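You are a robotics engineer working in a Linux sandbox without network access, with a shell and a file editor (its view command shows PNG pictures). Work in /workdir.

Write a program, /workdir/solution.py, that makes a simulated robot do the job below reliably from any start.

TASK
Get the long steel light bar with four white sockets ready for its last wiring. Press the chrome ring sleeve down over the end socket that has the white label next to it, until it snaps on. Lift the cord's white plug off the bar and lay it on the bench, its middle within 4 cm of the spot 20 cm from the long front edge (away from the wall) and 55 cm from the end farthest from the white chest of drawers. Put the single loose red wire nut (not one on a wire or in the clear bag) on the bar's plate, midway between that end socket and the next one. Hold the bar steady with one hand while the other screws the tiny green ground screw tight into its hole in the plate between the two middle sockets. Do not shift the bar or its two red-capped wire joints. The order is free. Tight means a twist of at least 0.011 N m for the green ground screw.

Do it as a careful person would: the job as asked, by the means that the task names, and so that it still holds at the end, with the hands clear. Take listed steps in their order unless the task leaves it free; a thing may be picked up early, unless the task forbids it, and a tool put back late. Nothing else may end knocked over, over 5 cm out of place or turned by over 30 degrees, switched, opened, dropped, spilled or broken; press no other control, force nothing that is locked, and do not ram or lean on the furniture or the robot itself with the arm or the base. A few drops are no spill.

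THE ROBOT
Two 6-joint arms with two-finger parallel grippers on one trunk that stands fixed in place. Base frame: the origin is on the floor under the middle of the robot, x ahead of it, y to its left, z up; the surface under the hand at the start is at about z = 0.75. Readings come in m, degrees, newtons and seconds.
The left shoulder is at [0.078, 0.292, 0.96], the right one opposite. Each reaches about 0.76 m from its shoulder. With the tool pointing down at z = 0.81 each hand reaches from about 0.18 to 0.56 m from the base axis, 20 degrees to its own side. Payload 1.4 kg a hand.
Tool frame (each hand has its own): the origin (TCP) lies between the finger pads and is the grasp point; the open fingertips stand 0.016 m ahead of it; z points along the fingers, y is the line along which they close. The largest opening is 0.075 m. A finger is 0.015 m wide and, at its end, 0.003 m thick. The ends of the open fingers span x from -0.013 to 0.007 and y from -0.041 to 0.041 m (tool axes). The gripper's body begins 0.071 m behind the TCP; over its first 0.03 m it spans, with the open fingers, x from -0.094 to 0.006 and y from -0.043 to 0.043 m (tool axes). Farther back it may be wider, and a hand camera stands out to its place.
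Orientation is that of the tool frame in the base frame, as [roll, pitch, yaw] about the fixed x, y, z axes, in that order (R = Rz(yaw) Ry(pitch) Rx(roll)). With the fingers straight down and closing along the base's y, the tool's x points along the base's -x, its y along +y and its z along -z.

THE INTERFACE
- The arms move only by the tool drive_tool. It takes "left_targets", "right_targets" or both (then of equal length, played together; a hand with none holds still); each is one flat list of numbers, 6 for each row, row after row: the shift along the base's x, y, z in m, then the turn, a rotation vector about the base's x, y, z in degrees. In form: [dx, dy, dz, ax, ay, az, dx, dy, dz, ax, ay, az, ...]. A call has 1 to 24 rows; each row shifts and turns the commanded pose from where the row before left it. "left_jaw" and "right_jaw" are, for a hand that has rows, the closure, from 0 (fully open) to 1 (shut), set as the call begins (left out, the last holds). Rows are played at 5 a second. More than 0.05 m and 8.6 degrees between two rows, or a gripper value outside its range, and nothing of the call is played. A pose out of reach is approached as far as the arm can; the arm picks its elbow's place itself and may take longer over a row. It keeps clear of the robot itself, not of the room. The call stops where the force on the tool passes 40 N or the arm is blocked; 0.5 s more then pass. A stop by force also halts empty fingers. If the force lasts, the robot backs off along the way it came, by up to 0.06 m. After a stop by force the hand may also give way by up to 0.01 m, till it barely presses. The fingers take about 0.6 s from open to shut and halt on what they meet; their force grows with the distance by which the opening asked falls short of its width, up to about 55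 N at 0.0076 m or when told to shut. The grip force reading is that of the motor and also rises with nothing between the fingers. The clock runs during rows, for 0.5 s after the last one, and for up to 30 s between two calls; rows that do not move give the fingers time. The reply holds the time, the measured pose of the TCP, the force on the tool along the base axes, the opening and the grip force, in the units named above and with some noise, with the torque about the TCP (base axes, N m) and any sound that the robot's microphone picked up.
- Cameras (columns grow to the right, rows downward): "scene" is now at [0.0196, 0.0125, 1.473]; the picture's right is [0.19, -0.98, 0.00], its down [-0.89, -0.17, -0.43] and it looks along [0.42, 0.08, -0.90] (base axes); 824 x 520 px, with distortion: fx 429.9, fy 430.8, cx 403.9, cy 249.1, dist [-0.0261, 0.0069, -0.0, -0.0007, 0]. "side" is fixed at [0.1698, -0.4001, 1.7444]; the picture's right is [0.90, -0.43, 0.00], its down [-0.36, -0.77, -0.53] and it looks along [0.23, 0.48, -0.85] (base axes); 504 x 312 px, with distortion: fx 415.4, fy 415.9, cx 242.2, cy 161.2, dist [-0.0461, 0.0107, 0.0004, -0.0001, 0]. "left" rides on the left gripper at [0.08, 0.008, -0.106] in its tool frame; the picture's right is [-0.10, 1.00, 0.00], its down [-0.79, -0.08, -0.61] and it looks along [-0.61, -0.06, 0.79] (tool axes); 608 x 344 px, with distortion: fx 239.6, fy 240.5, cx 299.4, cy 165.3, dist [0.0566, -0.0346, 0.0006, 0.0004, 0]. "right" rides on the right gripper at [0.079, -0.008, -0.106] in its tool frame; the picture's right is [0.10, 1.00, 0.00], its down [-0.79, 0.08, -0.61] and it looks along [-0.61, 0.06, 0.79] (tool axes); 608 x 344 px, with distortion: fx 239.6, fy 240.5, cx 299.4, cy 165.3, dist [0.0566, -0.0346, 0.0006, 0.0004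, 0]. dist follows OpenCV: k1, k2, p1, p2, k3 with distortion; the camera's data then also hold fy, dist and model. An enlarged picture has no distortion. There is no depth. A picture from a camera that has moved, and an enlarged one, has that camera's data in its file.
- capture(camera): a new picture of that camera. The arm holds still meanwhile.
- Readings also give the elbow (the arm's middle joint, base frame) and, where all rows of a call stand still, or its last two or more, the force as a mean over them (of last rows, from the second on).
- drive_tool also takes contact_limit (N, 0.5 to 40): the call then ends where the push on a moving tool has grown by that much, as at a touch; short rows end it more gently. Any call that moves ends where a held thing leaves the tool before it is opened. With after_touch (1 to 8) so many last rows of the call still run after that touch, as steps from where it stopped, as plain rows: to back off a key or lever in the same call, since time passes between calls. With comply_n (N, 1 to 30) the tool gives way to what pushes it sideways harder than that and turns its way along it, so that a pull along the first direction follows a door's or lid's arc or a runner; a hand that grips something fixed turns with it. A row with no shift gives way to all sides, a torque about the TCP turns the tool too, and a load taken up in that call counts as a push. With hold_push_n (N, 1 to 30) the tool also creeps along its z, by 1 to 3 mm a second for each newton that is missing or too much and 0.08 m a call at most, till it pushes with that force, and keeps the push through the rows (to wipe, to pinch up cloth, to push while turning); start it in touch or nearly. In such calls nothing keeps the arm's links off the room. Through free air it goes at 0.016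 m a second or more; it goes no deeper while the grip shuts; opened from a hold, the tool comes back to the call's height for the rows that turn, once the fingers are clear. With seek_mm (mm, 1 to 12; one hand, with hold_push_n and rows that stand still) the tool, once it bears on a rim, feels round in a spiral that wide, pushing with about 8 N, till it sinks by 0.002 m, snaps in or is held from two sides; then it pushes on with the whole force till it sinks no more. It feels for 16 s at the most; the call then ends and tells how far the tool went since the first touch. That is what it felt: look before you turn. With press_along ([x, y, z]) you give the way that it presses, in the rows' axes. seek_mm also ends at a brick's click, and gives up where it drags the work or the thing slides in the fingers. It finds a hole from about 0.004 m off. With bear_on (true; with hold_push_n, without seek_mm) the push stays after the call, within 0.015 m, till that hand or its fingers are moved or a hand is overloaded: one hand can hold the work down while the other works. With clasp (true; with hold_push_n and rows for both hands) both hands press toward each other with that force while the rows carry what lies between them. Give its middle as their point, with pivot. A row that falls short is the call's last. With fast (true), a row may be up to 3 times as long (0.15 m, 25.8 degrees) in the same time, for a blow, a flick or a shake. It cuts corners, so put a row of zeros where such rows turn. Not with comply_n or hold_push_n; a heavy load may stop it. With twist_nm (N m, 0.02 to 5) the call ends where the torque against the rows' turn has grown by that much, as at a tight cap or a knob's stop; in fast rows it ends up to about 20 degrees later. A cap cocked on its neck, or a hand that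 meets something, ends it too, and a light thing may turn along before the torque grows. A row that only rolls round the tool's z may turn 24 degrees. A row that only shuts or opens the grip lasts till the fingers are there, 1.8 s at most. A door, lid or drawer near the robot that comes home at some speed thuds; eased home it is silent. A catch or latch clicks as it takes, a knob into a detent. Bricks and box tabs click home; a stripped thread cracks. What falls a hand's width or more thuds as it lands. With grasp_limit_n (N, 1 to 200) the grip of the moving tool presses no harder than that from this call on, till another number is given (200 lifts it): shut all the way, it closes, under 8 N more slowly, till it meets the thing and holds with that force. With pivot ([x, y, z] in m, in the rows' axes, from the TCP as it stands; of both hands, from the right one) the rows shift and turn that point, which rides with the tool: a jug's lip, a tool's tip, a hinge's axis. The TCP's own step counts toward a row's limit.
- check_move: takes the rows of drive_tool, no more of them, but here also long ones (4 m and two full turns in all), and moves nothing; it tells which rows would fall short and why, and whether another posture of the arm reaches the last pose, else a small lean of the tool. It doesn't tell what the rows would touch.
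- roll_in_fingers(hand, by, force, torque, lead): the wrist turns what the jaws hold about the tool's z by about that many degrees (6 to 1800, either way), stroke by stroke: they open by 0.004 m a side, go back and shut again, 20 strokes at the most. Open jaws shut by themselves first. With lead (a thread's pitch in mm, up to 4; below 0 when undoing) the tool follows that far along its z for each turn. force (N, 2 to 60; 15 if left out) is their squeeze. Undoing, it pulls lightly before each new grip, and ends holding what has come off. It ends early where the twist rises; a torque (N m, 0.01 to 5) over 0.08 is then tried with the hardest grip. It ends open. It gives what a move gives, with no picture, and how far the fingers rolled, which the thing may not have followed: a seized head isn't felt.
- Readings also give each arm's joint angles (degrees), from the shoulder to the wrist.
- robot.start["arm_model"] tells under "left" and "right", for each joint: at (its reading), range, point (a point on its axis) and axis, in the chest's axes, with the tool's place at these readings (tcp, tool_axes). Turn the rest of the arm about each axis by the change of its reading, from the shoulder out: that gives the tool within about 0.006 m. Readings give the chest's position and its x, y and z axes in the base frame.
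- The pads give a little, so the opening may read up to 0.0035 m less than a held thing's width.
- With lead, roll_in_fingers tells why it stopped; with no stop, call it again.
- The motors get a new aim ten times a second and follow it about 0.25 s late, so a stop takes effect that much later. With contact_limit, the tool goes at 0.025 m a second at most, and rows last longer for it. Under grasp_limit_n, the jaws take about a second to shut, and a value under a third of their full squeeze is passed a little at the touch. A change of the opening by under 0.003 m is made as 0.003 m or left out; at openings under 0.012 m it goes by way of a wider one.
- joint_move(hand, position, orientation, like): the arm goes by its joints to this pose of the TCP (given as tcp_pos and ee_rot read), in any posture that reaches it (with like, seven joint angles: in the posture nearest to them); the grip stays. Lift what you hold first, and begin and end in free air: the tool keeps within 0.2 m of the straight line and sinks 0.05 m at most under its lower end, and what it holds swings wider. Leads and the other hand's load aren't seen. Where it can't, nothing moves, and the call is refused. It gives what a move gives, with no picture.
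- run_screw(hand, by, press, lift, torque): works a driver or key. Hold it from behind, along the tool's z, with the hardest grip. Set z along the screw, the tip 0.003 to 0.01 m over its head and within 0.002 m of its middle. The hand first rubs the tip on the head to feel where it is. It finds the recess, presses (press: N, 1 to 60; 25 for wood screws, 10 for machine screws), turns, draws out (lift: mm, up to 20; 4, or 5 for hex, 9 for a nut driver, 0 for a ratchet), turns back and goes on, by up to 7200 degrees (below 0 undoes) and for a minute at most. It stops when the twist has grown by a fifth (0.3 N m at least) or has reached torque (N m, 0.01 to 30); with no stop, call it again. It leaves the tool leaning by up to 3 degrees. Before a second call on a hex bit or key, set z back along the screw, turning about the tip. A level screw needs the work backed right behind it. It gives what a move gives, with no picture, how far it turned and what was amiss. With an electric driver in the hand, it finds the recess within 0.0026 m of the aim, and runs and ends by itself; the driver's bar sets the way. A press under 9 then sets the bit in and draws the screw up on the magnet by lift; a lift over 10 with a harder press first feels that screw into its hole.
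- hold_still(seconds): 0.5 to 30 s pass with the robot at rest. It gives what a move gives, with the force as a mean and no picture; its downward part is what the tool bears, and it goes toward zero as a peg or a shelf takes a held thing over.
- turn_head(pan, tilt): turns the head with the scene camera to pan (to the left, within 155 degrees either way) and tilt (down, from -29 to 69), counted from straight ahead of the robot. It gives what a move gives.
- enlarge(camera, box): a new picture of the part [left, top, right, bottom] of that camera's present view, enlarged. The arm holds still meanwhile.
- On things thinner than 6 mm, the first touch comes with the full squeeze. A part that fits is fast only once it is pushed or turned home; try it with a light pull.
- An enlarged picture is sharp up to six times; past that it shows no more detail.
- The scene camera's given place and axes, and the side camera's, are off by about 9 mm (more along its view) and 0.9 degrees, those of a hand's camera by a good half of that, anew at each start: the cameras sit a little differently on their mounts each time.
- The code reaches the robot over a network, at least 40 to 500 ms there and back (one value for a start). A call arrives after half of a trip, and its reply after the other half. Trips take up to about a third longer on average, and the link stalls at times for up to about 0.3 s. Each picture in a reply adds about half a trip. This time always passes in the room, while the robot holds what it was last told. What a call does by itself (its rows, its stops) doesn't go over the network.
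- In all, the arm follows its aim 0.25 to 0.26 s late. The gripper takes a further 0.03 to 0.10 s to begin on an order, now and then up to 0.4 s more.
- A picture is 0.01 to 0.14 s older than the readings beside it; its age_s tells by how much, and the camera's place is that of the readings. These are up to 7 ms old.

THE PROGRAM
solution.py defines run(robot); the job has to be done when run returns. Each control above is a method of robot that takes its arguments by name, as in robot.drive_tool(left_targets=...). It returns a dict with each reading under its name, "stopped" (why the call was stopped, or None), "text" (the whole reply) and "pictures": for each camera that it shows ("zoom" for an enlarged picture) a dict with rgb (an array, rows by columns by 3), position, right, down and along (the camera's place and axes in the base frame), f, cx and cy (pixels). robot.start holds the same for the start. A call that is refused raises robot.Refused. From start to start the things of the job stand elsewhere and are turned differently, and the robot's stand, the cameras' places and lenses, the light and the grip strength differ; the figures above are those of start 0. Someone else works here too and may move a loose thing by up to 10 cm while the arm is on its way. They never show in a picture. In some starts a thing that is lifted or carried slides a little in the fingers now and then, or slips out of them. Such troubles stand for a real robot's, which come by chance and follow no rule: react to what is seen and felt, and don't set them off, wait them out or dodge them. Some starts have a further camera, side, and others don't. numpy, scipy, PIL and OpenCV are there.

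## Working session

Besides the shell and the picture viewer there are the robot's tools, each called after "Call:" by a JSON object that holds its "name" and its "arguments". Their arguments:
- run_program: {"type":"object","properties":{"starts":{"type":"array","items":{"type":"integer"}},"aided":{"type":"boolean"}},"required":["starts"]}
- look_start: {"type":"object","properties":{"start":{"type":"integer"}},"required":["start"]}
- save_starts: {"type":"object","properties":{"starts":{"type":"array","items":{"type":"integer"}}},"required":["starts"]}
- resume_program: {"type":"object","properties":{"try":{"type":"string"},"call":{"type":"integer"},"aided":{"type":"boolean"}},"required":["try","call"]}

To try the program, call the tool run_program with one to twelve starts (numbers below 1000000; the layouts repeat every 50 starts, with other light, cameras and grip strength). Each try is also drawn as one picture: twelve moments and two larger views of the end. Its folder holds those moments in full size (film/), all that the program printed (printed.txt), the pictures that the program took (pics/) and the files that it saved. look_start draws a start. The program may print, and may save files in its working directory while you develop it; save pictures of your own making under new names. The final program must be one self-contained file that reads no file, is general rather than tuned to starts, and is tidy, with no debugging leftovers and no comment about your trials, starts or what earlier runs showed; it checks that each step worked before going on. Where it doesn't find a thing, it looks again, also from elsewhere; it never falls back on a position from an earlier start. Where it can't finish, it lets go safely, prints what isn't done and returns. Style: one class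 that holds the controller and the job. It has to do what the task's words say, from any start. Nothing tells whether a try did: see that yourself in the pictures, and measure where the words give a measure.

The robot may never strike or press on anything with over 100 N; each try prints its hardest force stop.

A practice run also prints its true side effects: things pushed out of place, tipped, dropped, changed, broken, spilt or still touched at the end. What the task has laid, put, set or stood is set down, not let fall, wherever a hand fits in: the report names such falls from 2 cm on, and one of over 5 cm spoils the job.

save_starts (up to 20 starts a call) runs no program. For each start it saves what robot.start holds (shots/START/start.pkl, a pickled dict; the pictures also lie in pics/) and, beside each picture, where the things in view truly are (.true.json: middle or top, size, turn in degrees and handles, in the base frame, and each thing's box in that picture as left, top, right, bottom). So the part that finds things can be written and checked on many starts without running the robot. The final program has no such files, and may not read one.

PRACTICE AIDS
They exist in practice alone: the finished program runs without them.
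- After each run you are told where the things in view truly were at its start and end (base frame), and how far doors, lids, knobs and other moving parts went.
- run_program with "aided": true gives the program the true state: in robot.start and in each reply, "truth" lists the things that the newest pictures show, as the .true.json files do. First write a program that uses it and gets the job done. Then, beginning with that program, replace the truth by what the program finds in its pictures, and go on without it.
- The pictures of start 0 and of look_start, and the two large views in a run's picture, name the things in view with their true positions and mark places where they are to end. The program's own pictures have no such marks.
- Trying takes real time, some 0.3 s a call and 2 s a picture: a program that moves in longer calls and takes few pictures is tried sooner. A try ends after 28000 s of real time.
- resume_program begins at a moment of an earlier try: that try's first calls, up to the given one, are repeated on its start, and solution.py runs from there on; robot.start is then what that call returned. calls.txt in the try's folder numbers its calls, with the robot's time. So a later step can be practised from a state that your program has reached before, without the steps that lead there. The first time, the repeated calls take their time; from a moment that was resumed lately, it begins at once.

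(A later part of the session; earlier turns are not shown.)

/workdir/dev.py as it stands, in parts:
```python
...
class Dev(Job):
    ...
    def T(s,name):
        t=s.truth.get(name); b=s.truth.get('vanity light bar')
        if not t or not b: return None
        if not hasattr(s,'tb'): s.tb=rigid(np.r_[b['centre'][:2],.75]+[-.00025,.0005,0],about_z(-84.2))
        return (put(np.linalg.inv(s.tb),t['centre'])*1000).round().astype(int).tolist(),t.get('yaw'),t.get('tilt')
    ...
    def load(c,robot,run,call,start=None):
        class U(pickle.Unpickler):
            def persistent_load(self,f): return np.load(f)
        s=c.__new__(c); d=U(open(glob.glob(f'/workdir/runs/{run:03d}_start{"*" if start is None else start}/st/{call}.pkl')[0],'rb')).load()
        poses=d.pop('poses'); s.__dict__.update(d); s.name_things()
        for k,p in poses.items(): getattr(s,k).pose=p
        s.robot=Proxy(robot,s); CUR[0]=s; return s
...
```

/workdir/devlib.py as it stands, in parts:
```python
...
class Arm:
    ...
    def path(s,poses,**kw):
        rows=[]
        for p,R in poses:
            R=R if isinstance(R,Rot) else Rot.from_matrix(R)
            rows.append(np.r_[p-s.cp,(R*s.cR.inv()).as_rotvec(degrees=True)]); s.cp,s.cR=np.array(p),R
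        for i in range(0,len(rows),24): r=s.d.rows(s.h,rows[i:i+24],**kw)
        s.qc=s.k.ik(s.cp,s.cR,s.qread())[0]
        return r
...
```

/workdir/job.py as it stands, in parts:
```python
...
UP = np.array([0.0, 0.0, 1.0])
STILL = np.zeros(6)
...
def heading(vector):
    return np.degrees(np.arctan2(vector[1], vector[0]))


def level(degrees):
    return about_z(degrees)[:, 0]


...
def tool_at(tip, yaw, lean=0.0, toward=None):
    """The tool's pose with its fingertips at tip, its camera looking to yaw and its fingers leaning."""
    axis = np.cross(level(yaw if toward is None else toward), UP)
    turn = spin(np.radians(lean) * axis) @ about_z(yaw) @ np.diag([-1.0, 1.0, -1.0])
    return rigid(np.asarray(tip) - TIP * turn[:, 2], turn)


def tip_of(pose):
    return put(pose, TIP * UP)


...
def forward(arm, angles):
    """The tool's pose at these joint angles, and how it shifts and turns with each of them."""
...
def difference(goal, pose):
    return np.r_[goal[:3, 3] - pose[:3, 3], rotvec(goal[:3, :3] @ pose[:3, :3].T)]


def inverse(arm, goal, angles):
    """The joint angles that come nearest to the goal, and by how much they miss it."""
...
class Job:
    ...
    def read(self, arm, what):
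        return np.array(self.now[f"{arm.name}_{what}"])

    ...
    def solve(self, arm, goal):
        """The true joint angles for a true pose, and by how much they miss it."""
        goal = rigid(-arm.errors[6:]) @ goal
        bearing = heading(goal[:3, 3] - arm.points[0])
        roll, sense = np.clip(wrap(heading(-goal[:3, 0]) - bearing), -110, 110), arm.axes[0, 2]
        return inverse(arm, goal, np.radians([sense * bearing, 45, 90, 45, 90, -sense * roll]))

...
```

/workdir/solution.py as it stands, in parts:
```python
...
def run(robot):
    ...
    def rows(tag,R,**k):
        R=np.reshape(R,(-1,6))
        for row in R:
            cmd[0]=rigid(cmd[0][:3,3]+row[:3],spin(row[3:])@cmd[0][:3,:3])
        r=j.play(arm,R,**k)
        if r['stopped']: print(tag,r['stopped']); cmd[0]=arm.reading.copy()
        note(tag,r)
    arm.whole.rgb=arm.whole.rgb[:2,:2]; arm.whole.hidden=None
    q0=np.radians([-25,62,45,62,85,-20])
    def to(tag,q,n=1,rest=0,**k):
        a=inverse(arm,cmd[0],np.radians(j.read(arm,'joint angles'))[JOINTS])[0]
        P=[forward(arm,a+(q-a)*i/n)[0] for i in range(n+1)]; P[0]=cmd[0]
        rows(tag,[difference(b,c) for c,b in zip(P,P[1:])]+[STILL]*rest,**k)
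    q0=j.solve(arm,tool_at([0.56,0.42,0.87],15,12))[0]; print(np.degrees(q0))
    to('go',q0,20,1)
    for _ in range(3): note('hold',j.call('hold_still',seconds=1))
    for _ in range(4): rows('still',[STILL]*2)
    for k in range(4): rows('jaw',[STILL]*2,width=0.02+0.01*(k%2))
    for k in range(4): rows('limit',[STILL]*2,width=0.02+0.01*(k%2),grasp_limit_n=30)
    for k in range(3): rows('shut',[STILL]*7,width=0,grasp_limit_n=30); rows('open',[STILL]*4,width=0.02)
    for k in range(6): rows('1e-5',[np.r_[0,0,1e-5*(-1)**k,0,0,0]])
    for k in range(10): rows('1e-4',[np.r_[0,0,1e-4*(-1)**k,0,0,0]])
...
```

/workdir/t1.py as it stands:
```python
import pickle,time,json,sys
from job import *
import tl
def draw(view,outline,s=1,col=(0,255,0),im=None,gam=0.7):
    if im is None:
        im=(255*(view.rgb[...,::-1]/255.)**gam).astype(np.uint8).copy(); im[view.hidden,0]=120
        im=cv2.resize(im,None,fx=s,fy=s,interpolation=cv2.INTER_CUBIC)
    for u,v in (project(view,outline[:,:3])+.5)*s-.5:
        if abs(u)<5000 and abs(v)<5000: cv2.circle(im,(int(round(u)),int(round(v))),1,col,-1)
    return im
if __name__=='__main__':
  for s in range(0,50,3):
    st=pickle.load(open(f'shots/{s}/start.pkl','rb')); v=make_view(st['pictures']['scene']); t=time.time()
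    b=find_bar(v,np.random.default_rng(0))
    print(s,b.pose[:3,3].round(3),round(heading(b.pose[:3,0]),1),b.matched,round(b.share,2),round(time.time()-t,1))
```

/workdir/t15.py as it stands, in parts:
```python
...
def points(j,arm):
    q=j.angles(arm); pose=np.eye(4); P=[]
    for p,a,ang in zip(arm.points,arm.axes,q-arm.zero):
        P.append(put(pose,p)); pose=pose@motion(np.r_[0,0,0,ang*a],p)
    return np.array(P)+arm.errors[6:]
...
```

```bash
cd /workdir; cat > t16.py <<'E'
import sys
from dev import *
np.set_printoptions(precision=2,suppress=True,linewidth=220,floatmode='fixed',sign=' ')
arm,D=pickle.load(open(sys.argv[1]+'/data.pkl','rb'))
a,b=int(sys.argv[2]),int(sys.argv[3])
q00=None
for k,d in enumerate(D):
    q=inverse(arm,d['read'],np.radians(d['q']))[0]; qc=inverse(arm,d['cmd'],q)[0]
    if q00 is None: q00=qc
    J=forward(arm,q)[1]; tau=-J.T@np.r_[d['F'],d['T']]
    if a<=k<b: print(f"{k:3d} {d['tag']:5s}",'cmd',np.degrees(qc-q00)[:4],'q',np.degrees(q-q00)[:5],'tau',tau[:4],'dx',(1000*(tip_of(d['read'])-tip_of(d['cmd']))).round(1))
E
python t16.py runs/040_start4 0 92
```

```text
  0 go    cmd [ 0.00  0.00  0.00  0.00] q [ 0.21 -0.86  1.48 -1.52  0.07] tau [-0.25 -2.00 -2.64 -2.53] dx [ 3.30 -1.10  1.10]
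  1 hold  cmd [-0.00  0.00 -0.00  0.00] q [ 0.15 -1.09  1.49 -1.90  0.07] tau [-0.26 -1.40 -2.06 -2.09] dx [ 5.10 -0.00  3.10]
  2 hold  cmd [-0.00  0.00 -0.00  0.00] q [ 0.15 -1.00  1.32 -1.82  0.07] tau [ 0.00 -1.82 -2.29 -2.14] dx [ 5.20 -0.00  3.10]
  3 hold  cmd [ 0.00  0.00 -0.00  0.00] q [ 0.14 -0.88  1.06 -1.68  0.07] tau [-0.00 -1.71 -2.04 -1.82] dx [ 5.30  0.10  3.20]
  4 still cmd [ 0.00  0.00 -0.00  0.00] q [ 0.14 -0.78  0.85 -1.58  0.07] tau [-0.12 -1.05 -1.67 -1.78] dx [ 5.40  0.20  3.20]
  5 still cmd [ 0.00  0.00 -0.00  0.00] q [ 0.14 -0.78  0.85 -1.58  0.07] tau [-0.08 -1.16 -1.80 -1.91] dx [ 5.40  0.20  3.20]
  6 still cmd [ 0.00  0.00 -0.00  0.00] q [ 0.15 -0.59  0.17 -1.68  0.11] tau [-0.12 -0.89 -1.56 -1.75] dx [ 8.00  0.70  4.80]
  7 still cmd [ 0.00  0.00 -0.00  0.00] q [ 0.15 -0.48 -0.07 -1.55  0.11] tau [-0.18 -0.73 -1.45 -1.71] dx [ 8.10  0.70  4.90]
  8 jaw   cmd [ 0.00  0.00 -0.00  0.00] q [ 0.13 -0.62 -0.28 -2.10  0.04] tau [-0.44 -1.42 -2.33 -2.55] dx [ 11.40   1.50   7.30]
  9 jaw   cmd [-0.00 -0.00  0.00 -0.00] q [ 0.26 -0.24 -0.46 -2.80  0.06] tau [-0.11  1.13  1.32  1.21] dx [ 14.80   1.10   5.10]
 10 jaw   cmd [-0.00 -0.00  0.00 -0.00] q [ 0.21 -0.39 -0.80 -2.32  0.04] tau [-0.30 -0.53 -0.73 -0.74] dx [ 13.90   1.40   7.80]
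 11 jaw   cmd [-0.00 -0.00  0.00 -0.00] q [ 0.25 -0.42 -0.90 -2.38  0.06] tau [-0.17 -0.76 -1.44 -1.71] dx [ 14.70   1.20   8.60]
 12 limit cmd [-0.00 -0.00  0.00 -0.00] q [ 0.23 -0.44 -0.91 -2.55  0.06] tau [ 0.16  1.18  1.40  1.32] dx [ 15.40   1.60   8.90]
 13 limit cmd [ 0.00  0.00 -0.00  0.00] q [ 0.23 -0.79  0.23 -3.33  0.06] tau [ 0.09 -1.08 -1.40 -1.36] dx [ 15.50   1.60   7.00]
 14 limit cmd [-0.00 -0.00  0.00 -0.00] q [ 0.26 -0.42 -1.13 -2.54  0.07] tau [-0.24  0.53  0.68  0.69] dx [ 16.20   1.50   9.80]
 15 limit cmd [-0.00 -0.00  0.00 -0.00] q [ 0.27 -0.04 -1.85 -2.11  0.07] tau [ 0.00  0.12  0.05 -0.02] dx [ 16.20   1.40   9.60]
 16 shut  cmd [-0.00 -0.00  0.00 -0.00] q [ 0.24  0.46 -0.96 -3.10  0.05] tau [-0.11 -0.74 -0.78 -0.63] dx [ 16.80   1.80   1.40]
 17 open  cmd [-0.00  0.00 -0.00  0.00] q [ 0.22  1.15 -1.12 -2.23  0.01] tau [ 0.10  0.94  1.88  2.29] dx [12.40  0.80 -4.30]
 18 shut  cmd [-0.00 -0.00  0.00 -0.00] q [ 0.20  0.31 -0.88 -2.43  0.03] tau [-0.22  1.32  1.57  1.46] dx [ 13.70   1.30   2.00]
 19 open  cmd [-0.00 -0.00  0.00 -0.00] q [ 0.22 -0.14 -0.18 -2.77  0.03] tau [ 0.19 -1.21 -1.16 -0.89] dx [ 13.50   1.20   3.00]
 20 shut  cmd [-0.00 -0.00  0.00 -0.00] q [ 0.25  0.02 -0.76 -2.46  0.05] tau [-0.14  0.67  0.80  0.75] dx [ 14.00   1.00   4.10]
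 21 open  cmd [-0.00  0.00 -0.00  0.00] q [ 0.20 -0.18  0.76 -3.28  0.02] tau [-0.30 -1.04 -1.10 -0.91] dx [12.50  1.00 -1.00]
 22 1e-5  cmd [-0.00  0.00 -0.01  0.00] q [ 0.20 -0.16  0.70 -3.24  0.02] tau [ 0.61 -0.97 -0.94 -0.71] dx [12.50  1.00 -0.90]
 23 1e-5  cmd [-0.00  0.00 -0.00  0.00] q [ 0.20 -0.05  0.47 -3.11  0.02] tau [-0.03 -1.05 -1.03 -0.81] dx [12.60  1.00 -0.80]
 24 1e-5  cmd [-0.00  0.00 -0.01  0.00] q [ 0.21  0.06  0.23 -2.98  0.02] tau [-0.05 -0.64 -0.74 -0.66] dx [12.70  1.00 -0.70]
 25 1e-5  cmd [-0.00  0.00 -0.00  0.00] q [ 0.21  0.08  0.17 -2.94  0.02] tau [ 0.08 -0.95 -0.82 -0.55] dx [12.70  1.00 -0.60]
 26 1e-5  cmd [-0.00  0.00 -0.01  0.00] q [ 0.21 -0.21  0.71 -3.30  0.02] tau [-0.05 -1.06 -0.89 -0.56] dx [12.90  1.00 -0.50]
 27 1e-5  cmd [-0.00 -0.00  0.00  0.00] q [ 0.19 -0.08  0.46 -3.18  0.02] tau [-0.09 -1.37 -1.14 -0.72] dx [13.00  1.20 -0.50]
 28 1e-4  cmd [ 0.00  0.02 -0.07  0.04] q [  0.10  -7.46  16.05 -10.69   0.00] tau [ 0.30  2.04  3.51  3.25] dx [-1.50 -1.40 -7.00]
 29 1e-4  cmd [ 0.00  0.00 -0.00  0.00] q [  0.07  -7.02  15.70 -11.19   0.01] tau [-0.16  1.98  3.56  3.36] dx [ 1.30 -0.50 -8.90]
 30 1e-4  cmd [ 0.00  0.02 -0.07  0.04] q [  0.09  -7.26  16.63 -11.47   0.00] tau [-0.45  1.56  3.22  3.16] dx [ -0.80  -1.20 -11.20]
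 31 1e-4  cmd [ 0.00  0.00 -0.00  0.00] q [  0.09  -7.26  16.63 -11.47   0.00] tau [-0.31  1.83  3.32  3.11] dx [ -0.80  -1.20 -11.10]
 32 1e-4  cmd [ 0.00  0.02 -0.07  0.04] q [  0.09  -7.25  16.60 -11.45   0.00] tau [ 0.22  1.58  3.04  2.91] dx [ -0.80  -1.20 -11.10]
 33 1e-4  cmd [ 0.00  0.00 -0.00  0.00] q [  0.09  -7.30  16.68 -11.48  -0.00] tau [-0.21  1.51  3.02  2.92] dx [ -0.90  -1.20 -11.00]
 34 1e-4  cmd [ 0.00  0.02 -0.07  0.04] q [  0.09  -7.29  16.65 -11.46  -0.00] tau [-0.40  1.04  2.74  2.89] dx [ -0.90  -1.20 -11.00]
 35 1e-4  cmd [ 0.00  0.00 -0.00  0.00] q [  0.09  -7.34  16.73 -11.50  -0.00] tau [ 0.12  1.41  2.85  2.77] dx [ -1.00  -1.20 -10.90]
 36 1e-4  cmd [ 0.00  0.02 -0.07  0.04] q [  0.08  -7.32  16.69 -11.46  -0.00] tau [-0.10  1.14  2.68  2.72] dx [ -1.00  -1.10 -10.90]
 37 1e-4  cmd [ 0.00  0.00 -0.00  0.00] q [  0.08  -7.32  16.69 -11.46  -0.00] tau [ 0.34  1.10  2.61  2.65] dx [ -1.00  -1.10 -10.80]
 38 still cmd [ 0.00  0.00 -0.00  0.00] q [  0.08  -7.32  16.66 -11.44  -0.00] tau [-0.93  1.05  2.52  2.58] dx [ -1.00  -1.10 -10.70]
 39 still cmd [ 0.00  0.00 -0.00  0.00] q [  0.08  -7.36  16.71 -11.45  -0.00] tau [-0.14  1.21  2.56  2.53] dx [ -1.10  -1.10 -10.60]
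 40 still cmd [ 0.00  0.00 -0.00  0.00] q [  0.08  -7.36  16.71 -11.45  -0.00] tau [ 0.01  1.20  2.52  2.47] dx [ -1.10  -1.10 -10.60]
 41 still cmd [ 0.00  0.00 -0.00  0.00] q [  0.07  -7.35  16.66 -11.42  -0.01] tau [-0.28  1.13  2.46  2.46] dx [ -1.10  -1.00 -10.50]
 42 j2    cmd [ 0.00  0.00  0.15  0.00] q [  0.00  -7.79  17.04 -11.65  -0.01] tau [-0.03  1.58  3.20  3.10] dx [-0.50 -0.30 -7.70]
 43 j2    cmd [ 0.00  0.00  0.30  0.00] q [  0.07  -8.26  18.05 -12.19   0.00] tau [ 0.00  1.07  2.42  2.40] dx [-0.90 -0.90 -7.70]
 44 j2    cmd [ 0.00  0.00  0.45  0.00] q [  0.09  -8.55  16.93 -11.38   0.02] tau [ 0.09 -1.10 -1.32 -0.97] dx [ 1.20 -0.60  0.60]
 45 j2    cmd [ 0.00  0.00  0.60  0.00] q [  0.05  -8.46  16.74 -11.28   0.01] tau [-0.17 -0.33 -0.28 -0.14] dx [ 1.80 -0.00  1.30]
 46 j2    cmd [ 0.00  0.00  0.75  0.00] q [ -0.02  -8.28  17.38 -11.50   0.01] tau [-0.10 -2.33 -3.18 -2.55] dx [ 0.30  0.10 -2.60]
 47 j2    cmd [ 0.00  0.00  0.90  0.00] q [  0.02  -8.27  17.84 -11.87  -0.01] tau [-0.42  0.60  1.72  1.83] dx [ 0.60 -0.10 -4.00]
 48 j2    cmd [ 0.00  0.00  1.05  0.00] q [ -0.02  -8.56  17.76 -11.40   0.00] tau [ 0.14 -1.56 -2.29 -1.91] dx [-0.20 -0.00 -0.60]
 49 j2    cmd [ 0.00  0.00  1.20  0.00] q [ -0.01  -8.39  17.36 -11.27   0.01] tau [-0.20  1.03  1.47  1.20] dx [ 1.10  0.20  0.40]
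 50 j2    cmd [ 0.00  0.00  1.35  0.00] q [ -0.03  -8.35  18.11 -11.57  -0.01] tau [ 0.12  0.79  1.29  1.12] dx [-0.30  0.00 -2.80]
 51 j2    cmd [ 0.00  0.00  1.50  0.00] q [  0.03  -8.47  18.10 -11.33   0.10] tau [-0.33 -1.86 -3.08 -2.72] dx [-0.50 -0.20 -1.10]
 52 j2    cmd [ 0.00  0.00  1.65  0.00] q [ -0.02  -8.54  18.01 -11.38  -0.01] tau [ 0.20 -1.52 -2.02 -1.59] dx [ 0.70  0.20  0.60]
 53 j2    cmd [ 0.00  0.00  1.80  0.00] q [  0.04  -8.45  17.82 -11.37  -0.02] tau [ 0.09  0.34  0.82  0.82] dx [ 2.00  0.00  1.40]
 54 j2    cmd [ 0.00  0.00  1.65  0.00] q [  0.03  -8.49  17.89 -11.40  -0.02] tau [-0.30  0.65  0.81  0.60] dx [ 1.40 -0.10  0.80]
 55 j2    cmd [ 0.00  0.00  1.50  0.00] q [  0.05  -8.50  17.32 -11.03  -0.01] tau [-0.03 -1.34 -1.91 -1.59] dx [ 1.60 -0.20  2.70]
 56 j2    cmd [ 0.00  0.00  1.35  0.00] q [  0.05  -8.37  17.92 -11.65  -0.01] tau [-0.63  1.00  1.51  1.29] dx [ 1.10 -0.40 -1.60]
 57 j2    cmd [ 0.00  0.00  1.20  0.00] q [  0.07  -8.49  17.42 -11.24  -0.00] tau [ 0.04 -1.73 -2.09 -1.54] dx [ 1.00 -0.50  0.90]
 58 j2    cmd [ 0.00  0.00  1.05  0.00] q [  0.01  -8.43  17.27 -11.14  -0.01] tau [-0.11 -1.15 -1.89 -1.68] dx [ 0.50 -0.10  0.50]
 59 j2    cmd [ 0.00  0.00  0.90  0.00] q [ -0.02  -8.28  16.59 -11.11   0.02] tau [-0.01  1.61  2.80  2.56] dx [ 2.30  0.70  1.70]
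 60 j2    cmd [ 0.00  0.00  0.75  0.00] q [  0.05  -8.29  16.95 -11.16  -0.00] tau [ 0.18 -0.93 -1.16 -0.88] dx [ 0.70 -0.40 -0.60]
 61 j2    cmd [ 0.00  0.00  0.60  0.00] q [  0.05  -8.43  16.75 -11.32   0.04] tau [ 0.29  1.68  2.83  2.55] dx [ 1.90 -0.00  1.00]
 62 j2    cmd [ 0.00  0.00  0.45  0.00] q [  0.02  -8.47  16.36 -10.99   0.04] tau [ 0.16  0.68  1.00  0.85] dx [ 1.50  0.10  2.50]
 63 j2    cmd [ 0.00  0.00  0.30  0.00] q [  0.03  -8.33  16.51 -11.38   0.02] tau [ 0.42  0.92  1.23  0.98] dx [ 1.90  0.10 -0.00]
 64 j2    cmd [ 0.00  0.00  0.15  0.00] q [  0.01  -8.61  16.98 -11.47   0.03] tau [-0.14 -1.61 -2.14 -1.67] dx [ 0.30 -0.10 -0.50]
 65 j2    cmd [ 0.00  0.00 -0.00  0.00] q [  0.01  -8.50  17.25 -11.85   0.03] tau [-0.15 -1.89 -2.85 -2.42] dx [ 0.10 -0.10 -3.20]
 66 j2    cmd [ 0.00  0.00 -0.15  0.00] q [  0.00  -8.48  17.15 -11.77   0.03] tau [-0.34 -1.15 -1.56 -1.25] dx [-0.40 -0.20 -3.60]
 67 j2    cmd [ 0.00  0.00 -0.30  0.00] q [ -0.04  -8.49  15.87 -11.17   0.04] tau [-0.22  0.89  1.62  1.52] dx [ 1.60  0.80  1.80]
 68 j2    cmd [ 0.00  0.00 -0.45  0.00] q [  0.06  -8.60  16.16 -11.36   0.04] tau [-0.22  0.23  0.02 -0.14] dx [ 1.10 -0.30  0.70]
 69 j2    cmd [ 0.00  0.00 -0.60  0.00] q [ -0.00  -8.46  16.79 -12.13   0.05] tau [-0.40  0.40  1.47  1.65] dx [ 1.00  0.30 -3.90]
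 70 j2    cmd [ 0.00  0.00 -0.75  0.00] q [  0.04  -8.34  16.75 -11.92   0.05] tau [-0.15  1.42  2.19  1.91] dx [-0.30 -0.40 -5.60]
 71 j2    cmd [ 0.00  0.00 -0.90  0.00] q [  0.10  -8.53  16.79 -11.86   0.05] tau [-0.46 -1.74 -2.55 -2.14] dx [-0.80 -1.10 -4.80]
 72 j2    cmd [ 0.00  0.00 -1.05  0.00] q [  0.04  -8.66  16.97 -12.31  -0.06] tau [-0.10  1.37  2.39  2.18] dx [ 0.10 -0.70 -5.00]
 73 j2    cmd [ 0.00  0.00 -1.20  0.00] q [  0.04  -8.63  16.73 -12.11  -0.06] tau [-0.05 -1.30 -1.39 -0.92] dx [-0.40 -0.80 -4.90]
 74 j2    cmd [ 0.00  0.00 -1.35  0.00] q [  0.05  -8.82  16.45 -12.03  -0.05] tau [-0.24 -1.02 -1.25 -0.93] dx [ 0.20 -0.70 -2.50]
 75 j2    cmd [ 0.00  0.00 -1.50  0.00] q [  0.04  -8.88  15.85 -11.77  -0.04] tau [-0.13 -2.44 -3.53 -2.98] dx [ 1.00 -0.40  0.10]
 76 j2    cmd [ 0.00  0.00 -1.65  0.00] q [  0.05  -8.78  15.51 -11.92  -0.03] tau [ 0.07  1.63  2.89  2.71] dx [ 2.40 -0.10  0.30]
 77 j2    cmd [ 0.00  0.00 -1.80  0.00] q [  0.05  -8.75  15.84 -11.89  -0.04] tau [ 0.21 -1.37 -1.52 -1.07] dx [ 0.40 -0.60 -2.30]
 78 j2    cmd [ 0.00  0.00 -1.65  0.00] q [  0.06  -8.59  15.53 -11.94  -0.03] tau [-0.28  1.20  1.52  1.19] dx [ 2.10 -0.30 -1.50]
 79 j2    cmd [ 0.00  0.00 -1.50  0.00] q [  0.05  -8.90  16.20 -12.11  -0.04] tau [ 0.25 -1.13 -1.79 -1.60] dx [ 1.10 -0.40 -1.30]
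 80 j2    cmd [ 0.00  0.00 -1.35  0.00] q [  0.05  -8.70  15.97 -12.07  -0.04] tau [ 0.02  0.53  1.64  1.80] dx [ 2.10 -0.20 -1.20]
 81 j2    cmd [ 0.00  0.00 -1.20  0.00] q [  0.05  -8.59  15.92 -11.93  -0.04] tau [ 0.21  0.70  1.42  1.41] dx [ 2.00 -0.30 -1.30]
 82 j2    cmd [ 0.00  0.00 -1.05  0.00] q [  0.06  -8.68  16.95 -12.37   0.05] tau [-0.15  1.34  2.23  2.01] dx [ 0.40 -0.40 -4.70]
 83 j2    cmd [ 0.00  0.00 -0.90  0.00] q [  0.10  -8.80  17.23 -12.33   0.05] tau [-0.17 -1.17 -1.20 -0.77] dx [-0.20 -0.90 -4.30]
 84 j2    cmd [ 0.00  0.00 -0.75  0.00] q [  0.06  -8.49  16.95 -12.07   0.03] tau [-0.14 -2.02 -2.88 -2.38] dx [-0.20 -0.60 -5.20]
 85 j2    cmd [ 0.00  0.00 -0.60  0.00] q [  0.07  -8.52  16.83 -12.11   0.04] tau [ 0.23  1.31  1.77  1.43] dx [ 1.00 -0.40 -3.60]
 86 j2    cmd [ 0.00  0.00 -0.45  0.00] q [  0.05  -8.66  16.08 -11.23   0.04] tau [ 0.37 -1.19 -1.89 -1.67] dx [ 0.90 -0.30  1.50]
 87 j2    cmd [ 0.00  0.00 -0.30  0.00] q [  0.05  -8.70  16.16 -11.35   0.04] tau [ 0.26  1.01  0.93  0.52] dx [ 1.70 -0.00  2.30]
 88 j2    cmd [ 0.00  0.00 -0.15  0.00] q [  0.03  -8.48  17.01 -11.72   0.01] tau [ 0.16  1.00  1.52  1.29] dx [ 0.00 -0.30 -2.90]
 89 j2    cmd [ 0.00  0.00 -0.00  0.00] q [  0.07  -8.48  17.27 -11.99   0.03] tau [-0.08  0.87  1.76  1.71] dx [ 0.80 -0.50 -3.40]
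 90 j1    cmd [ 0.00  0.15 -0.00  0.00] q [  0.03  -8.66  17.33 -11.57   0.01] tau [-0.17 -0.80 -1.44 -1.33] dx [-0.90 -0.60 -1.10]
 91 j1    cmd [ 0.00  0.30 -0.00  0.00] q [ -0.01  -8.62  17.25 -11.53   0.02] tau [-0.34 -0.90 -1.05 -0.77] dx [-0.70 -0.10  0.20]
```

```bash
cd /workdir; python - <<'E'
from dev import *
arm,D=pickle.load(open('runs/040_start4/data.pkl','rb'))
print(np.diff([d['t'] for d in D]).round(1)[:60])
print([d['q'].tolist() for d in D[26:30]])
print([(k,d['mF'],d['F'].tolist()) for k,d in enumerate(D[:23])])
E
python t16.py runs/040_start4 186 234 | cut -c1-140
```

```text
[2.1 2.  2.1 1.4 1.5 1.4 1.3 1.8 2.5 1.6 1.7 1.6 1.6 1.6 1.5 3.4 2.  2.9 2.  3.  2.  1.1 1.2 1.2 1.2 1.2 1.3 1.2 1.3 1.2 1.2 1.3 1.1 1.3 1.1 1.3 1.1 1.5 1.5 1.3 1.5 1.2 1.2 1.3 1.1 1.4 1.1 1.2 1.2
 1.2 1.2 1.2 1.2 1.3 1.2 1.2 1.2 1.3 1.2 1.2]
[[-13.3, 64.2, 27.3, 73.7, 90.3, 1.7], [-13.3, 64.2, 27.3, 73.7, 90.3, 1.7], [-13.4, 56.9, 42.8, 66.3, 90.3, 1.6], [-13.4, 57.1, 42.8, 65.5, 90.3, 1.6]]
[(0, None, [-10.6, -3.1, -2.8]), (1, [-9.19, -2.81, -2.18], [-8.9, -2.7, -1.9]), (2, [-8.94, -2.4, -2.14], [-9.1, -2.3, -2.7]), (3, [-8.91, -2.5, -1.88], [-7.9, -2.0, -2.7]), (4, [-8.7, -2.39, -1.8], [-7.6, -2.1, -1.3]), (5, [-8.33, -2.17, -1.83], [-8.0, -2.1, -1.4]), (6, [-9.05, -2.53, -1.66], [-7.7, -2.1, -1.1]), (7, [-7.51, -2.2, -1.6], [-7.5, -2.2, -0.8]), (8, [-6.3, -1.93, -1.43], [-11.1, -3.5, -1.9]), (9, [2.66, 0.76, 0.56], [4.8, 1.0, 1.6]), (10, [-2.22, -0.39, -0.01], [-2.9, -1.3, -0.7]), (11, [-6.25, -1.29, -1.15], [-7.0, -2.0, -0.7]), (12, [-2.29, -0.58, -0.48], [5.2, 1.6, 1.7]), (13, [-0.88, -0.46, -0.31], [-5.6, -1.1, -1.5]), (14, [-1.62, -0.39, 0.02], [2.8, 0.2, 0.7]), (15, [-1.05, 0.1, 0.63], [0.0, 0.0, 0.3]), (16, [-6.44, -1.74, -2.03], [-2.9, -0.9, -1.3]), (17, [8.06, 1.8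, 0.32], [9.4, 2.4, 0.5]), (18, [5.29, 1.29, 0.3], [6.1, 1.0, 1.9]), (19, [-2.87, -0.66, -1.25], [-3.5, -0.5, -1.9]), (20, [2.28, 0.61, 0.02], [3.2, 0.5, 1.0]), (21, [5.0, 1.32, -0.19], [-3.6, -1.4, -1.6]), (22, [-2.7, -0.74, -2.01], [-3.2, 0.4, -1.6])]
186 j0    cmd [ 0.15  0.00 -0.00  0.00] q [  0.07  -8.70  17.08 -11.68   0.03] tau [ 0.34 -0.60 -0.45 -0.18] dx [ 0.20  0.80 -0.70]
187 j0    cmd [ 0.30  0.00 -0.00  0.00] q [  0.16  -8.81  16.17 -11.06   0.01] tau [ 0.10  1.48  1.79  1.34] dx [ 1.20  1.60  4.30]
188 j0    cmd [ 0.45  0.00 -0.00  0.00] q [  0.27  -8.74  16.65 -11.51   0.04] tau [ 1.13  1.39  2.74  2.62] dx [ 1.00  1.90  1.60]
189 j0    cmd [ 0.60  0.00 -0.00  0.00] q [  0.41  -8.64  16.56 -11.22  -0.01] tau [ 0.18 -0.70 -0.78 -0.55] dx [-0.00  1.70  1.10]
190 j0    cmd [ 0.75  0.00 -0.00  0.00] q [  0.51  -8.77  16.78 -11.31  -0.01] tau [ 0.07 -0.57 -0.94 -0.86] dx [-0.40  2.10  1.20]
191 j0    cmd [ 0.90  0.00 -0.00  0.00] q [  0.63  -8.66  16.62 -11.26  -0.01] tau [-0.13 -0.31 -0.82 -0.87] dx [-0.20  2.40  1.00]
192 j0    cmd [ 1.05  0.00 -0.00  0.00] q [  0.85  -8.71  16.67 -11.25  -0.00] tau [ 0.57 -1.13 -1.36 -1.02] dx [-0.20  1.80  1.20]
193 j0    cmd [ 1.20  0.00 -0.00  0.00] q [  0.98  -8.74  16.75 -11.30   0.00] tau [ 0.30 -1.17 -1.38 -1.01] dx [-0.30  1.90  1.10]
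194 j0    cmd [ 1.35  0.00 -0.00  0.00] q [  1.09  -8.80  16.84 -11.44   0.01] tau [ 0.40 -0.85 -1.40 -1.26] dx [-0.10  2.30  1.20]
195 j0    cmd [ 1.50  0.00 -0.00  0.00] q [  1.20  -8.84  16.94 -11.50  -0.02] tau [-0.10 -0.54 -1.08 -1.04] dx [-0.20  2.70  1.10]
196 j0    cmd [ 1.65  0.00 -0.00  0.00] q [  1.37  -8.81  16.88 -11.47   0.00] tau [ 0.05 -0.65 -0.85 -0.67] dx [-0.10  2.50  1.10]
197 j0    cmd [ 1.80  0.00 -0.00  0.00] q [  1.56  -8.84  16.90 -11.47   0.00] tau [ 0.39 -0.81 -1.46 -1.38] dx [-0.10  2.10  1.20]
198 j0    cmd [ 1.65  0.00 -0.00  0.00] q [  1.52  -8.80  16.84 -11.44  -0.01] tau [-0.06 -0.87 -1.56 -1.46] dx [ 0.20  1.20  1.20]
199 j0    cmd [ 1.50  0.00 -0.00  0.00] q [  1.38  -8.73  16.64 -11.42  -0.02] tau [-0.40  1.72  2.71  2.37] dx [ 0.80  1.20  1.50]
200 j0    cmd [ 1.35  0.00 -0.00  0.00] q [  1.38  -8.74  16.76 -11.52   0.01] tau [-0.25  0.78  1.19  1.02] dx [ 1.10 -0.10  1.10]
201 j0    cmd [ 1.20  0.00 -0.00  0.00] q [  1.33  -8.70  16.68 -11.48  -0.00] tau [ 0.04 -0.51 -0.37 -0.15] dx [ 1.40 -0.90  1.10]
202 j0    cmd [ 1.05  0.00 -0.00  0.00] q [  1.29  -8.71  16.70 -11.49  -0.01] tau [-0.24  0.21  0.20  0.11] dx [ 1.50 -1.90  1.10]
203 j0    cmd [ 0.90  0.00 -0.00  0.00] q [  1.22  -8.83  16.98 -11.64   0.05] tau [-0.91 -0.15 -0.58 -0.66] dx [ 1.40 -2.60  0.90]
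204 j0    cmd [ 0.75  0.00 -0.00  0.00] q [  1.03  -8.85  17.02 -11.66   0.02] tau [-0.40 -0.52 -0.68 -0.52] dx [ 1.30 -2.30  0.90]
205 j0    cmd [ 0.60  0.00 -0.00  0.00] q [  0.93  -8.75  16.78 -11.53   0.02] tau [-0.09 -0.17 -0.57 -0.62] dx [ 1.60 -2.60  1.10]
206 j0    cmd [ 0.45  0.00 -0.00  0.00] q [  0.75  -8.78  16.86 -11.58   0.03] tau [-0.35 -0.62 -0.68 -0.46] dx [ 1.50 -2.40  1.00]
207 j0    cmd [ 0.30  0.00 -0.00  0.00] q [  0.55  -8.74  16.77 -11.54   0.03] tau [-0.22  0.59  0.63  0.42] dx [ 1.50 -1.90  1.00]
208 j0    cmd [ 0.15  0.00 -0.00  0.00] q [  0.45  -8.69  16.72 -11.52   0.03] tau [-0.36 -1.01 -0.99 -0.61] dx [ 1.70 -2.30  0.90]
209 j0    cmd [ 0.00  0.00 -0.00  0.00] q [  0.26  -8.60  16.50 -11.40   0.03] tau [ 0.07  0.10  0.45  0.52] dx [ 1.80 -1.90  1.10]
210 j0    cmd [-0.15  0.00 -0.00  0.00] q [  0.15  -8.68  16.65 -11.47   0.03] tau [-0.28  0.22  0.46  0.45] dx [ 1.80 -2.30  1.10]
211 j0    cmd [-0.30  0.00 -0.00  0.00] q [ -0.08  -8.66  17.33 -11.87   0.01] tau [-0.25  0.79  1.48  1.39] dx [ 0.60 -1.90 -2.20]
212 j0    cmd [-0.45  0.00 -0.00  0.00] q [ -0.22  -8.61  17.18 -11.67  -0.03] tau [-0.05 -0.55 -0.78 -0.65] dx [ 0.30 -2.20 -2.00]
213 j0    cmd [-0.60  0.00 -0.00  0.00] q [ -0.36  -8.46  17.59 -12.03   0.01] tau [ 0.04 -0.85 -1.17 -0.95] dx [-0.00 -2.30 -5.20]
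214 j0    cmd [-0.75  0.00 -0.00  0.00] q [ -0.54  -8.50  17.58 -11.98  -0.01] tau [-0.48  0.12  0.52  0.58] dx [-0.20 -2.10 -4.80]
215 j0    cmd [-0.90  0.00 -0.00  0.00] q [ -0.62  -8.56  17.72 -12.16  -0.00] tau [-0.16  0.21  0.74  0.81] dx [ 0.20 -2.50 -4.90]
216 j0    cmd [-1.05  0.00 -0.00  0.00] q [ -0.74  -8.69  17.33 -11.94  -0.00] tau [-0.34 -1.59 -2.19 -1.79] dx [ 1.20 -2.60 -1.90]
217 j0    cmd [-1.20  0.00 -0.00  0.00] q [ -0.99  -8.63  16.55 -11.53  -0.01] tau [-0.29 -0.63 -1.04 -0.92] dx [ 2.20 -1.40  1.10]
218 j0    cmd [-1.35  0.00 -0.00  0.00] q [ -1.09  -8.78  16.71 -11.63  -0.01] tau [-0.38  0.19  0.09 -0.02] dx [ 2.30 -1.80  1.70]
219 j0    cmd [-1.50  0.00 -0.00  0.00] q [ -1.28  -8.60  16.72 -11.73   0.02] tau [-0.40  1.61  2.96  2.76] dx [ 2.40 -1.50  0.10]
220 j0    cmd [-1.65  0.00 -0.00  0.00] q [ -1.43  -8.68  17.06 -11.88   0.01] tau [-0.72  1.80  2.65  2.22] dx [ 1.80 -1.60 -0.70]
221 j0    cmd [-1.80  0.00 -0.00  0.00] q [ -1.56  -8.51  16.77 -11.66  -0.00] tau [-0.24  1.00  1.46  1.23] dx [ 1.80 -1.80 -0.90]
222 j0    cmd [-1.65  0.00 -0.00  0.00] q [ -1.56  -8.51  16.77 -11.66  -0.00] tau [ 0.02  0.64  1.47  1.49] dx [ 1.40 -0.50 -0.90]
223 j0    cmd [-1.50  0.00 -0.00  0.00] q [ -1.49  -8.61  17.15 -11.85  -0.01] tau [-0.01  0.95  1.42  1.19] dx [ 0.70  0.00 -1.80]
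224 j0    cmd [-1.35  0.00 -0.00  0.00] q [ -1.39  -8.66  17.26 -11.90   0.01] tau [ 0.18 -0.06  0.04  0.07] dx [ 0.40  0.40 -1.80]
225 j0    cmd [-1.20  0.00 -0.00  0.00] q [ -1.27  -8.77  16.41 -11.24   0.03] tau [-0.18 -1.24 -2.48 -2.42] dx [ 1.10  0.90  2.90]
226 j0    cmd [-1.05  0.00 -0.00  0.00] q [ -1.21  -8.69  16.18 -11.10   0.02] tau [ 0.50 -0.02 -0.34 -0.43] dx [ 1.00  1.70  3.20]
227 j0    cmd [-0.90  0.00 -0.00  0.00] q [ -1.23  -8.55  16.94 -11.79  -0.02] tau [ 0.30  0.79  1.23  1.07] dx [ 0.40  3.10 -1.30]
228 j0    cmd [-0.75  0.00 -0.00  0.00] q [ -1.00  -8.39  17.20 -11.81  -0.02] tau [-0.11  1.10  1.75  1.53] dx [-0.60  2.10 -4.00]
229 j0    cmd [-0.60  0.00 -0.00  0.00] q [ -0.91  -8.40  17.27 -11.87  -0.03] tau [ 0.04  1.18  1.57  1.23] dx [-0.70  2.60 -4.20]
230 j0    cmd [-0.45  0.00 -0.00  0.00] q [ -0.76  -8.66  17.27 -11.81  -0.04] tau [-0.10 -1.37 -1.50 -1.02] dx [-0.60  2.70 -1.90]
231 j0    cmd [-0.30  0.00 -0.00  0.00] q [ -0.54  -8.65  17.22 -11.86  -0.03] tau [-0.03  0.35  0.84  0.86] dx [ 0.00  2.20 -1.70]
232 j0    cmd [-0.15  0.00 -0.00  0.00] q [ -0.42  -8.69  17.27 -11.89  -0.02] tau [ 0.09  0.49  0.57  0.40] dx [-0.10  2.40 -1.70]
233 j0    cmd [ 0.00  0.00 -0.00  0.00] q [ -0.12  -8.61  17.16 -11.85   0.03] tau [ 0.11 -0.39 -0.07  0.17] dx [ 0.40  1.20 -1.80]
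```

```bash
cd /workdir; python - <<'E'
s=open('solution.py').read()
i=s.index("    q0=j.solve(arm,tool_at([0.56")
s=s[:i]+'''    for e in (48,58,70,90):
        q0=np.radians([-25,64-0.5*(e-30),e,0,90,-20]); q0[3]=np.radians(168)-q0[1]-q0[2]
        print(e,tip_of(forward(arm,q0)[0]))
        to('go',q0,20,1)
        for _ in range(2): rows('still',[STILL]*2)
        q=q0.copy()
        for k in range(10):
            q[0]+=np.radians(0.15); to(f'j0',q,1)
        for k in range(6): rows('jaw',[STILL]*2,width=0.02+0.01*(k%2))
        for k in range(16): rows('down',[np.r_[0,0,-0.7e-3/4,0,0,0]]*4+[STILL])
        for k in range(8): rows('tiny',[np.r_[0,0,-0.08e-3,0,0,0]]*10+[STILL])
'''
open('solution.py','w').write(s)
E
python - <<'E'
import sys; sys.path.insert(0,'/workdir')
from dev import *
np.set_printoptions(precision=3)
arm,D=pickle.load(open('/workdir/runs/040_start4/data.pkl','rb'))
for e in (48,58,70,90):
    q0=np.radians([-25,64-0.5*(e-30),e,0,90,-20]); q0[3]=np.radians(168)-q0[1]-q0[2]
    P=forward(arm,q0)[0]; print(e,tip_of(P),P[:3,2])
E
```

```text
48 [0.508 0.525 0.855] [ 0.189  0.088 -0.978]
58 [0.495 0.519 0.852] [ 0.189  0.088 -0.978]
70 [0.475 0.51  0.846] [ 0.189  0.088 -0.978]
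90 [0.432 0.49  0.832] [ 0.189  0.088 -0.978]
```

```bash
cd /workdir; sed -i 's/-25,64-0.5/-40,59-0.55/' solution.py; grep -n 'q0=np.rad' solution.py
```

```text
18:    q0=np.radians([-25,62,45,62,85,-20])
24:        q0=np.radians([-40,59-0.55*(e-30),e,0,90,-20]); q0[3]=np.radians(168)-q0[1]-q0[2]
```

Call:
{"name": "run_program", "arguments": {"starts": [4]}}

```text
start 4: the program ran to its end; ended at 352 s after 172 calls; force stops 0; side effects: none; picture: runs/041_start4/film.png
truly, at the start (base frame, m): fourth lampholder middle [0.579, -0.147, 0.767], turned to 0.0 degrees (shut -2.0, open 2.0); extension cord plug middle [0.556, -0.038, 0.76], turned -121.0 degrees; bench top top [0.51, -0.11, 0.75], turned -90.0 degrees; spare wire nut middle [0.403, -0.124, 0.762], turned 21.0 degrees; light bar last gap top [0.564, -0.076, 0.752], turned -84.0 degrees; vanity light bar middle [0.557, 0.069, 0.76], turned -84.0 degrees; wire nut middle [0.478, 0.068, 0.757], turned -127.0 degrees; wire nut middle [0.468, 0.044, 0.757], turned -152.0 degrees; black wire splice middle [0.487, 0.062, 0.757], turned -127.0 degrees; white wire splice middle [0.473, 0.035, 0.757], turned -152.0 degrees; second lampholder middle [0.549, 0.142, 0.767], turned to 0.0 degrees (shut -2.0, open 2.0); live cord tail middle [0.497, 0.001, 0.753]; white lead middle [0.544, 0.016, 0.78]; neutral cord tail middle [0.481, -0.015, 0.753]; split cord end middle [0.488, -0.062, 0.752], turned -90.0 degrees; extension cord middle [0.492, -0.062, 0.754]
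truly, at the end (base frame, m): fourth lampholder middle [0.579, -0.147, 0.767], turned to 0.0 degrees (shut -2.0, open 2.0); extension cord plug middle [0.556, -0.038, 0.76], turned -121.0 degrees; bench top top [0.51, -0.11, 0.75], turned -90.0 degrees; spare wire nut middle [0.403, -0.124, 0.762], turned 21.0 degrees; light bar last gap top [0.564, -0.076, 0.752], turned -84.0 degrees; vanity light bar middle [0.557, 0.069, 0.76], turned -84.0 degrees; globe bulb middle [0.523, 0.451, 0.791], turned -92.0 degrees; blister pack lid middle [0.559, 0.421, 0.812], turned -2.0 degrees; bulb blister pack middle [0.559, 0.421, 0.771], turned -2.0 degrees; globe bulb middle [0.559, 0.391, 0.791], turned 88.0 degrees; split cord end middle [0.488, -0.062, 0.752], turned -90.0 degrees; extension cord middle [0.492, -0.062, 0.754]; neutral cord tail middle [0.481, -0.015, 0.753]; live cord tail middle [0.497, 0.001, 0.753]; white wire splice middle [0.473, 0.035, 0.757], turned -152.0 degrees; wire nut middle [0.468, 0.044, 0.757], turned -152.0 degrees
truly, parts that move: fourth lampholder turns from -2 (shut) to 2 (open) degrees: 0 at the start, 0 to 0 on the way, 0 at the end; second lampholder turns from -2 (shut) to 2 (open) degrees: 0 at the start, 0 to 0 on the way, 0 at the end
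48 [0.42032694 0.62182804 0.90281938]
58 [0.40809906 0.61157201 0.90140089]
70 [0.39017077 0.59653482 0.89729454]
90 [0.35303403 0.5653867  0.884513  ]
```

```bash
cd /workdir; cat > t17.py <<'E'
import sys
from dev import *
np.set_printoptions(precision=1,suppress=True,linewidth=250,floatmode='fixed',sign=' ')
arm,D=pickle.load(open(sys.argv[1]+'/data.pkl','rb'))
import itertools
for tag,g in itertools.groupby(D,key=lambda d:d['tag']):
    g=list(g)
    rad=level(heading(g[0]['cmd'][:3,3]-arm.points[0]))
    dx=np.array([1000*(tip_of(d['read'])-tip_of(d['cmd'])) for d in g])
    if tag=='go': print('=====',g[0]['q'],'pitch err',np.degrees(difference(g[0]['read'],g[0]['cmd'])[3:]))
    print(f'{tag:6s} z',dx[:,2]); print('       r',dx@rad); print('       F',np.array([d['F']@rad for d in g]))
    if len(sys.argv)>2: print('       t',dx@np.cross(UP,rad)); print('      dt',np.diff([d['t'] for d in g]))
E
python t17.py runs/041_start4
```

```text
===== [-40.0  48.9  47.6  71.2  90.2 -19.9] pitch err [ 0.3 -0.1  0.2]
go     z [ 3.8]
       r [ 0.3]
       F [-13.9]
still  z [ 4.0  3.9]
       r [ 0.5  0.5]
       F [-4.1 -5.0]
j0     z [ 4.1  3.9  2.6  2.3  2.1  2.0  1.6  1.0 -1.1 -1.1]
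       r [ 0.7  0.6  1.1  0.9  0.9 -0.2  0.3 -0.1 -0.7 -1.1]
       F [-1.1 -3.3  4.3  3.6  1.4 -5.6 10.4  8.1  4.5  1.8]
jaw    z [-1.1 -0.8 -0.5 -0.4  3.0 -1.9]
       r [-0.1 -0.6 -1.2 -1.6  0.1 -0.4]
       F [ 4.1 -1.3 -5.1 -5.5 -6.2  4.0]
down   z [-1.3 -0.6 -0.5 -4.1 -3.6 -4.3 -3.7 -3.2 -4.8 -5.7 -5.0 -4.6 -6.1 -6.7 -6.0 -5.7]
       r [-0.6 -0.5  0.1 -1.3 -0.8 -0.6 -0.7 -0.0 -1.4 -1.0 -1.1 -0.5 -1.3 -1.1 -1.2 -0.9]
       F [ 2.8  2.4  3.7  5.0  6.1  6.2  2.0  2.6  2.2  6.8  6.4  5.5  7.0  7.1  6.5  6.6]
tiny   z [-6.1 -7.7 -7.0 -7.2 -6.4 -5.7 -7.9 -7.2]
       r [-1.5 -2.0 -1.9 -1.3 -0.9 -0.4 -1.5 -1.3]
       F [ 7.8  6.9  2.3  2.5  5.5  5.3  6.3  6.5]
===== [-39.8  44.0  59.5  65.1  90.0 -19.9] pitch err [-0.4  0.5 -0.1]
go     z [-10.3]
       r [-1.3]
       F [ 5.5]
still  z [-10.2 -10.2]
       r [-1.2 -1.3]
       F [ 5.3  5.7]
j0     z [-10.3 -10.2 -10.2 -10.1  -8.5  -8.4  -7.8  -7.7  -7.2  -7.1]
       r [-1.3 -1.3 -1.4 -1.4 -0.9 -0.9 -0.8 -1.1 -0.7 -0.6]
       F [ 2.3  2.3 -0.2  0.4 -1.8 -1.2 -2.3 -8.4 -3.5 -6.5]
jaw    z [-6.7 -6.0 -5.8 -6.3 -4.4 -4.4]
       r [ 0.8 -1.2 -1.0  0.3 -1.0  0.2]
       F [ 4.2 -3.7 -0.1  4.3 -4.1  2.9]
down   z [-3.7 -3.4 -4.2 -3.7 -3.5 -4.3 -7.7 -7.0 -6.4 -5.7 -5.3 -6.1 -5.7 -5.8 -5.2 -4.9]
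       r [ 0.5  0.9  0.1  0.4  0.8  0.5 -1.0 -1.2 -0.4 -0.5 -0.5 -0.4 -0.3  0.3  0.2  0.7]
       F [ 3.4  2.7  3.4  4.0  3.5  4.0  4.5 -0.6  2.7  3.8  3.4  5.1  4.4  3.9  1.4  3.8]
tiny   z [-5.3 -5.6 -7.1 -6.6 -5.9 -6.4 -6.0 -7.5]
       r [ 0.4 -0.1 -0.2 -0.2  0.3  0.1  0.3 -0.3]
       F [ 2.7  2.2  4.8  4.1  2.8  3.5  3.7 -0.5]
===== [-39.7  38.0  71.0  59.7  90.1 -19.9] pitch err [-0.5  0.6 -0.1]
go     z [-12.0]
       r [-0.4]
       F [ 6.3]
still  z [-12.0 -12.0]
       r [-0.5 -0.5]
       F [ 6.2  6.3]
j0     z [-11.9 -11.9 -11.9 -11.8 -11.8 -11.7 -11.6 -11.7 -11.8 -11.2]
       r [-0.6 -0.6 -0.7 -0.4 -0.4 -0.3 -0.4 -0.4 -1.6 -1.3]
       F [ 4.1  3.8  5.6  4.9  1.6  4.6  2.5  2.7 -6.0 -0.2]
jaw    z [-11.0 -10.7 -10.7 -10.6 -10.5 -10.5]
       r [-1.3 -1.4 -1.3 -1.3 -1.2 -1.3]
       F [ 2.4  1.5  0.9  2.1  2.5  0.9]
down   z [ -9.7  -9.4  -8.7  -9.2  -8.5  -9.3  -8.7  -9.0  -9.5  -8.9  -8.5  -7.8 -10.1  -9.4  -8.7  -8.2]
       r [-1.3  0.2  0.1 -0.1 -0.2 -0.6  0.1  0.0 -0.7 -0.3  0.6  0.6 -1.2 -1.1 -0.7 -0.4]
       F [ 1.8  4.1  3.3  3.8  4.0  4.3  3.0  3.9  4.4  2.7  2.0  2.0  1.6  1.4  1.2  0.6]
tiny   z [-7.3 -8.2 -7.5 -6.8 -7.7 -8.1 -7.4 -7.3]
       r [ 0.6 -0.1  0.7  0.7  0.5  0.2  0.5  0.8]
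       F [ 1.1  3.6  1.0  0.8  3.2  1.2  2.0  2.3]
===== [-39.8  27.4  91.1  50.3  90.0 -19.8] pitch err [-0.5  0.5  0.1]
go     z [-13.6]
       r [-0.4]
       F [ 4.4]
still  z [-13.6 -13.6]
       r [-0.5 -0.5]
       F [ 4.6  4.6]
j0     z [-13.6 -13.6 -13.7 -13.5 -13.5 -13.5 -13.4 -13.3 -13.7 -13.5]
       r [-0.6 -0.6 -0.6 -0.6 -0.3 -0.3 -0.5 -0.1 -0.1  0.2]
       F [ 4.6  4.0  4.0  3.5  3.7  3.7  3.0  7.1  4.6  3.7]
jaw    z [-13.4 -13.8 -14.0 -14.0 -13.9 -13.9]
       r [ 0.1 -0.2 -0.5 -0.5 -0.5 -0.5]
       F [ 3.6  4.7  2.6  2.2  2.6  2.8]
down   z [-13.2 -13.3 -13.3 -12.7 -12.5 -12.4 -12.2 -11.8 -11.4 -10.8 -10.2  -9.6  -9.0  -9.0  -9.2  -9.2]
       r [-0.2 -0.3 -0.8 -0.2 -0.1 -0.3 -0.4 -0.5  0.2  0.1  0.3  0.3  0.7  1.0  0.9  0.4]
       F [ 3.2  4.2  4.1  3.2  2.9  3.6  3.7  3.9  3.8  1.0  2.2  0.3  1.4  2.2  1.8  1.9]
tiny   z [-8.5 -8.0 -8.0 -7.9 -7.3 -7.3 -7.3 -8.6]
       r [ 0.8  1.4  1.5  1.9  2.0  2.5  2.0  1.1]
       F [-0.4  1.4 -0.1  0.5 -0.3  0.6  1.2 -0.7]
```

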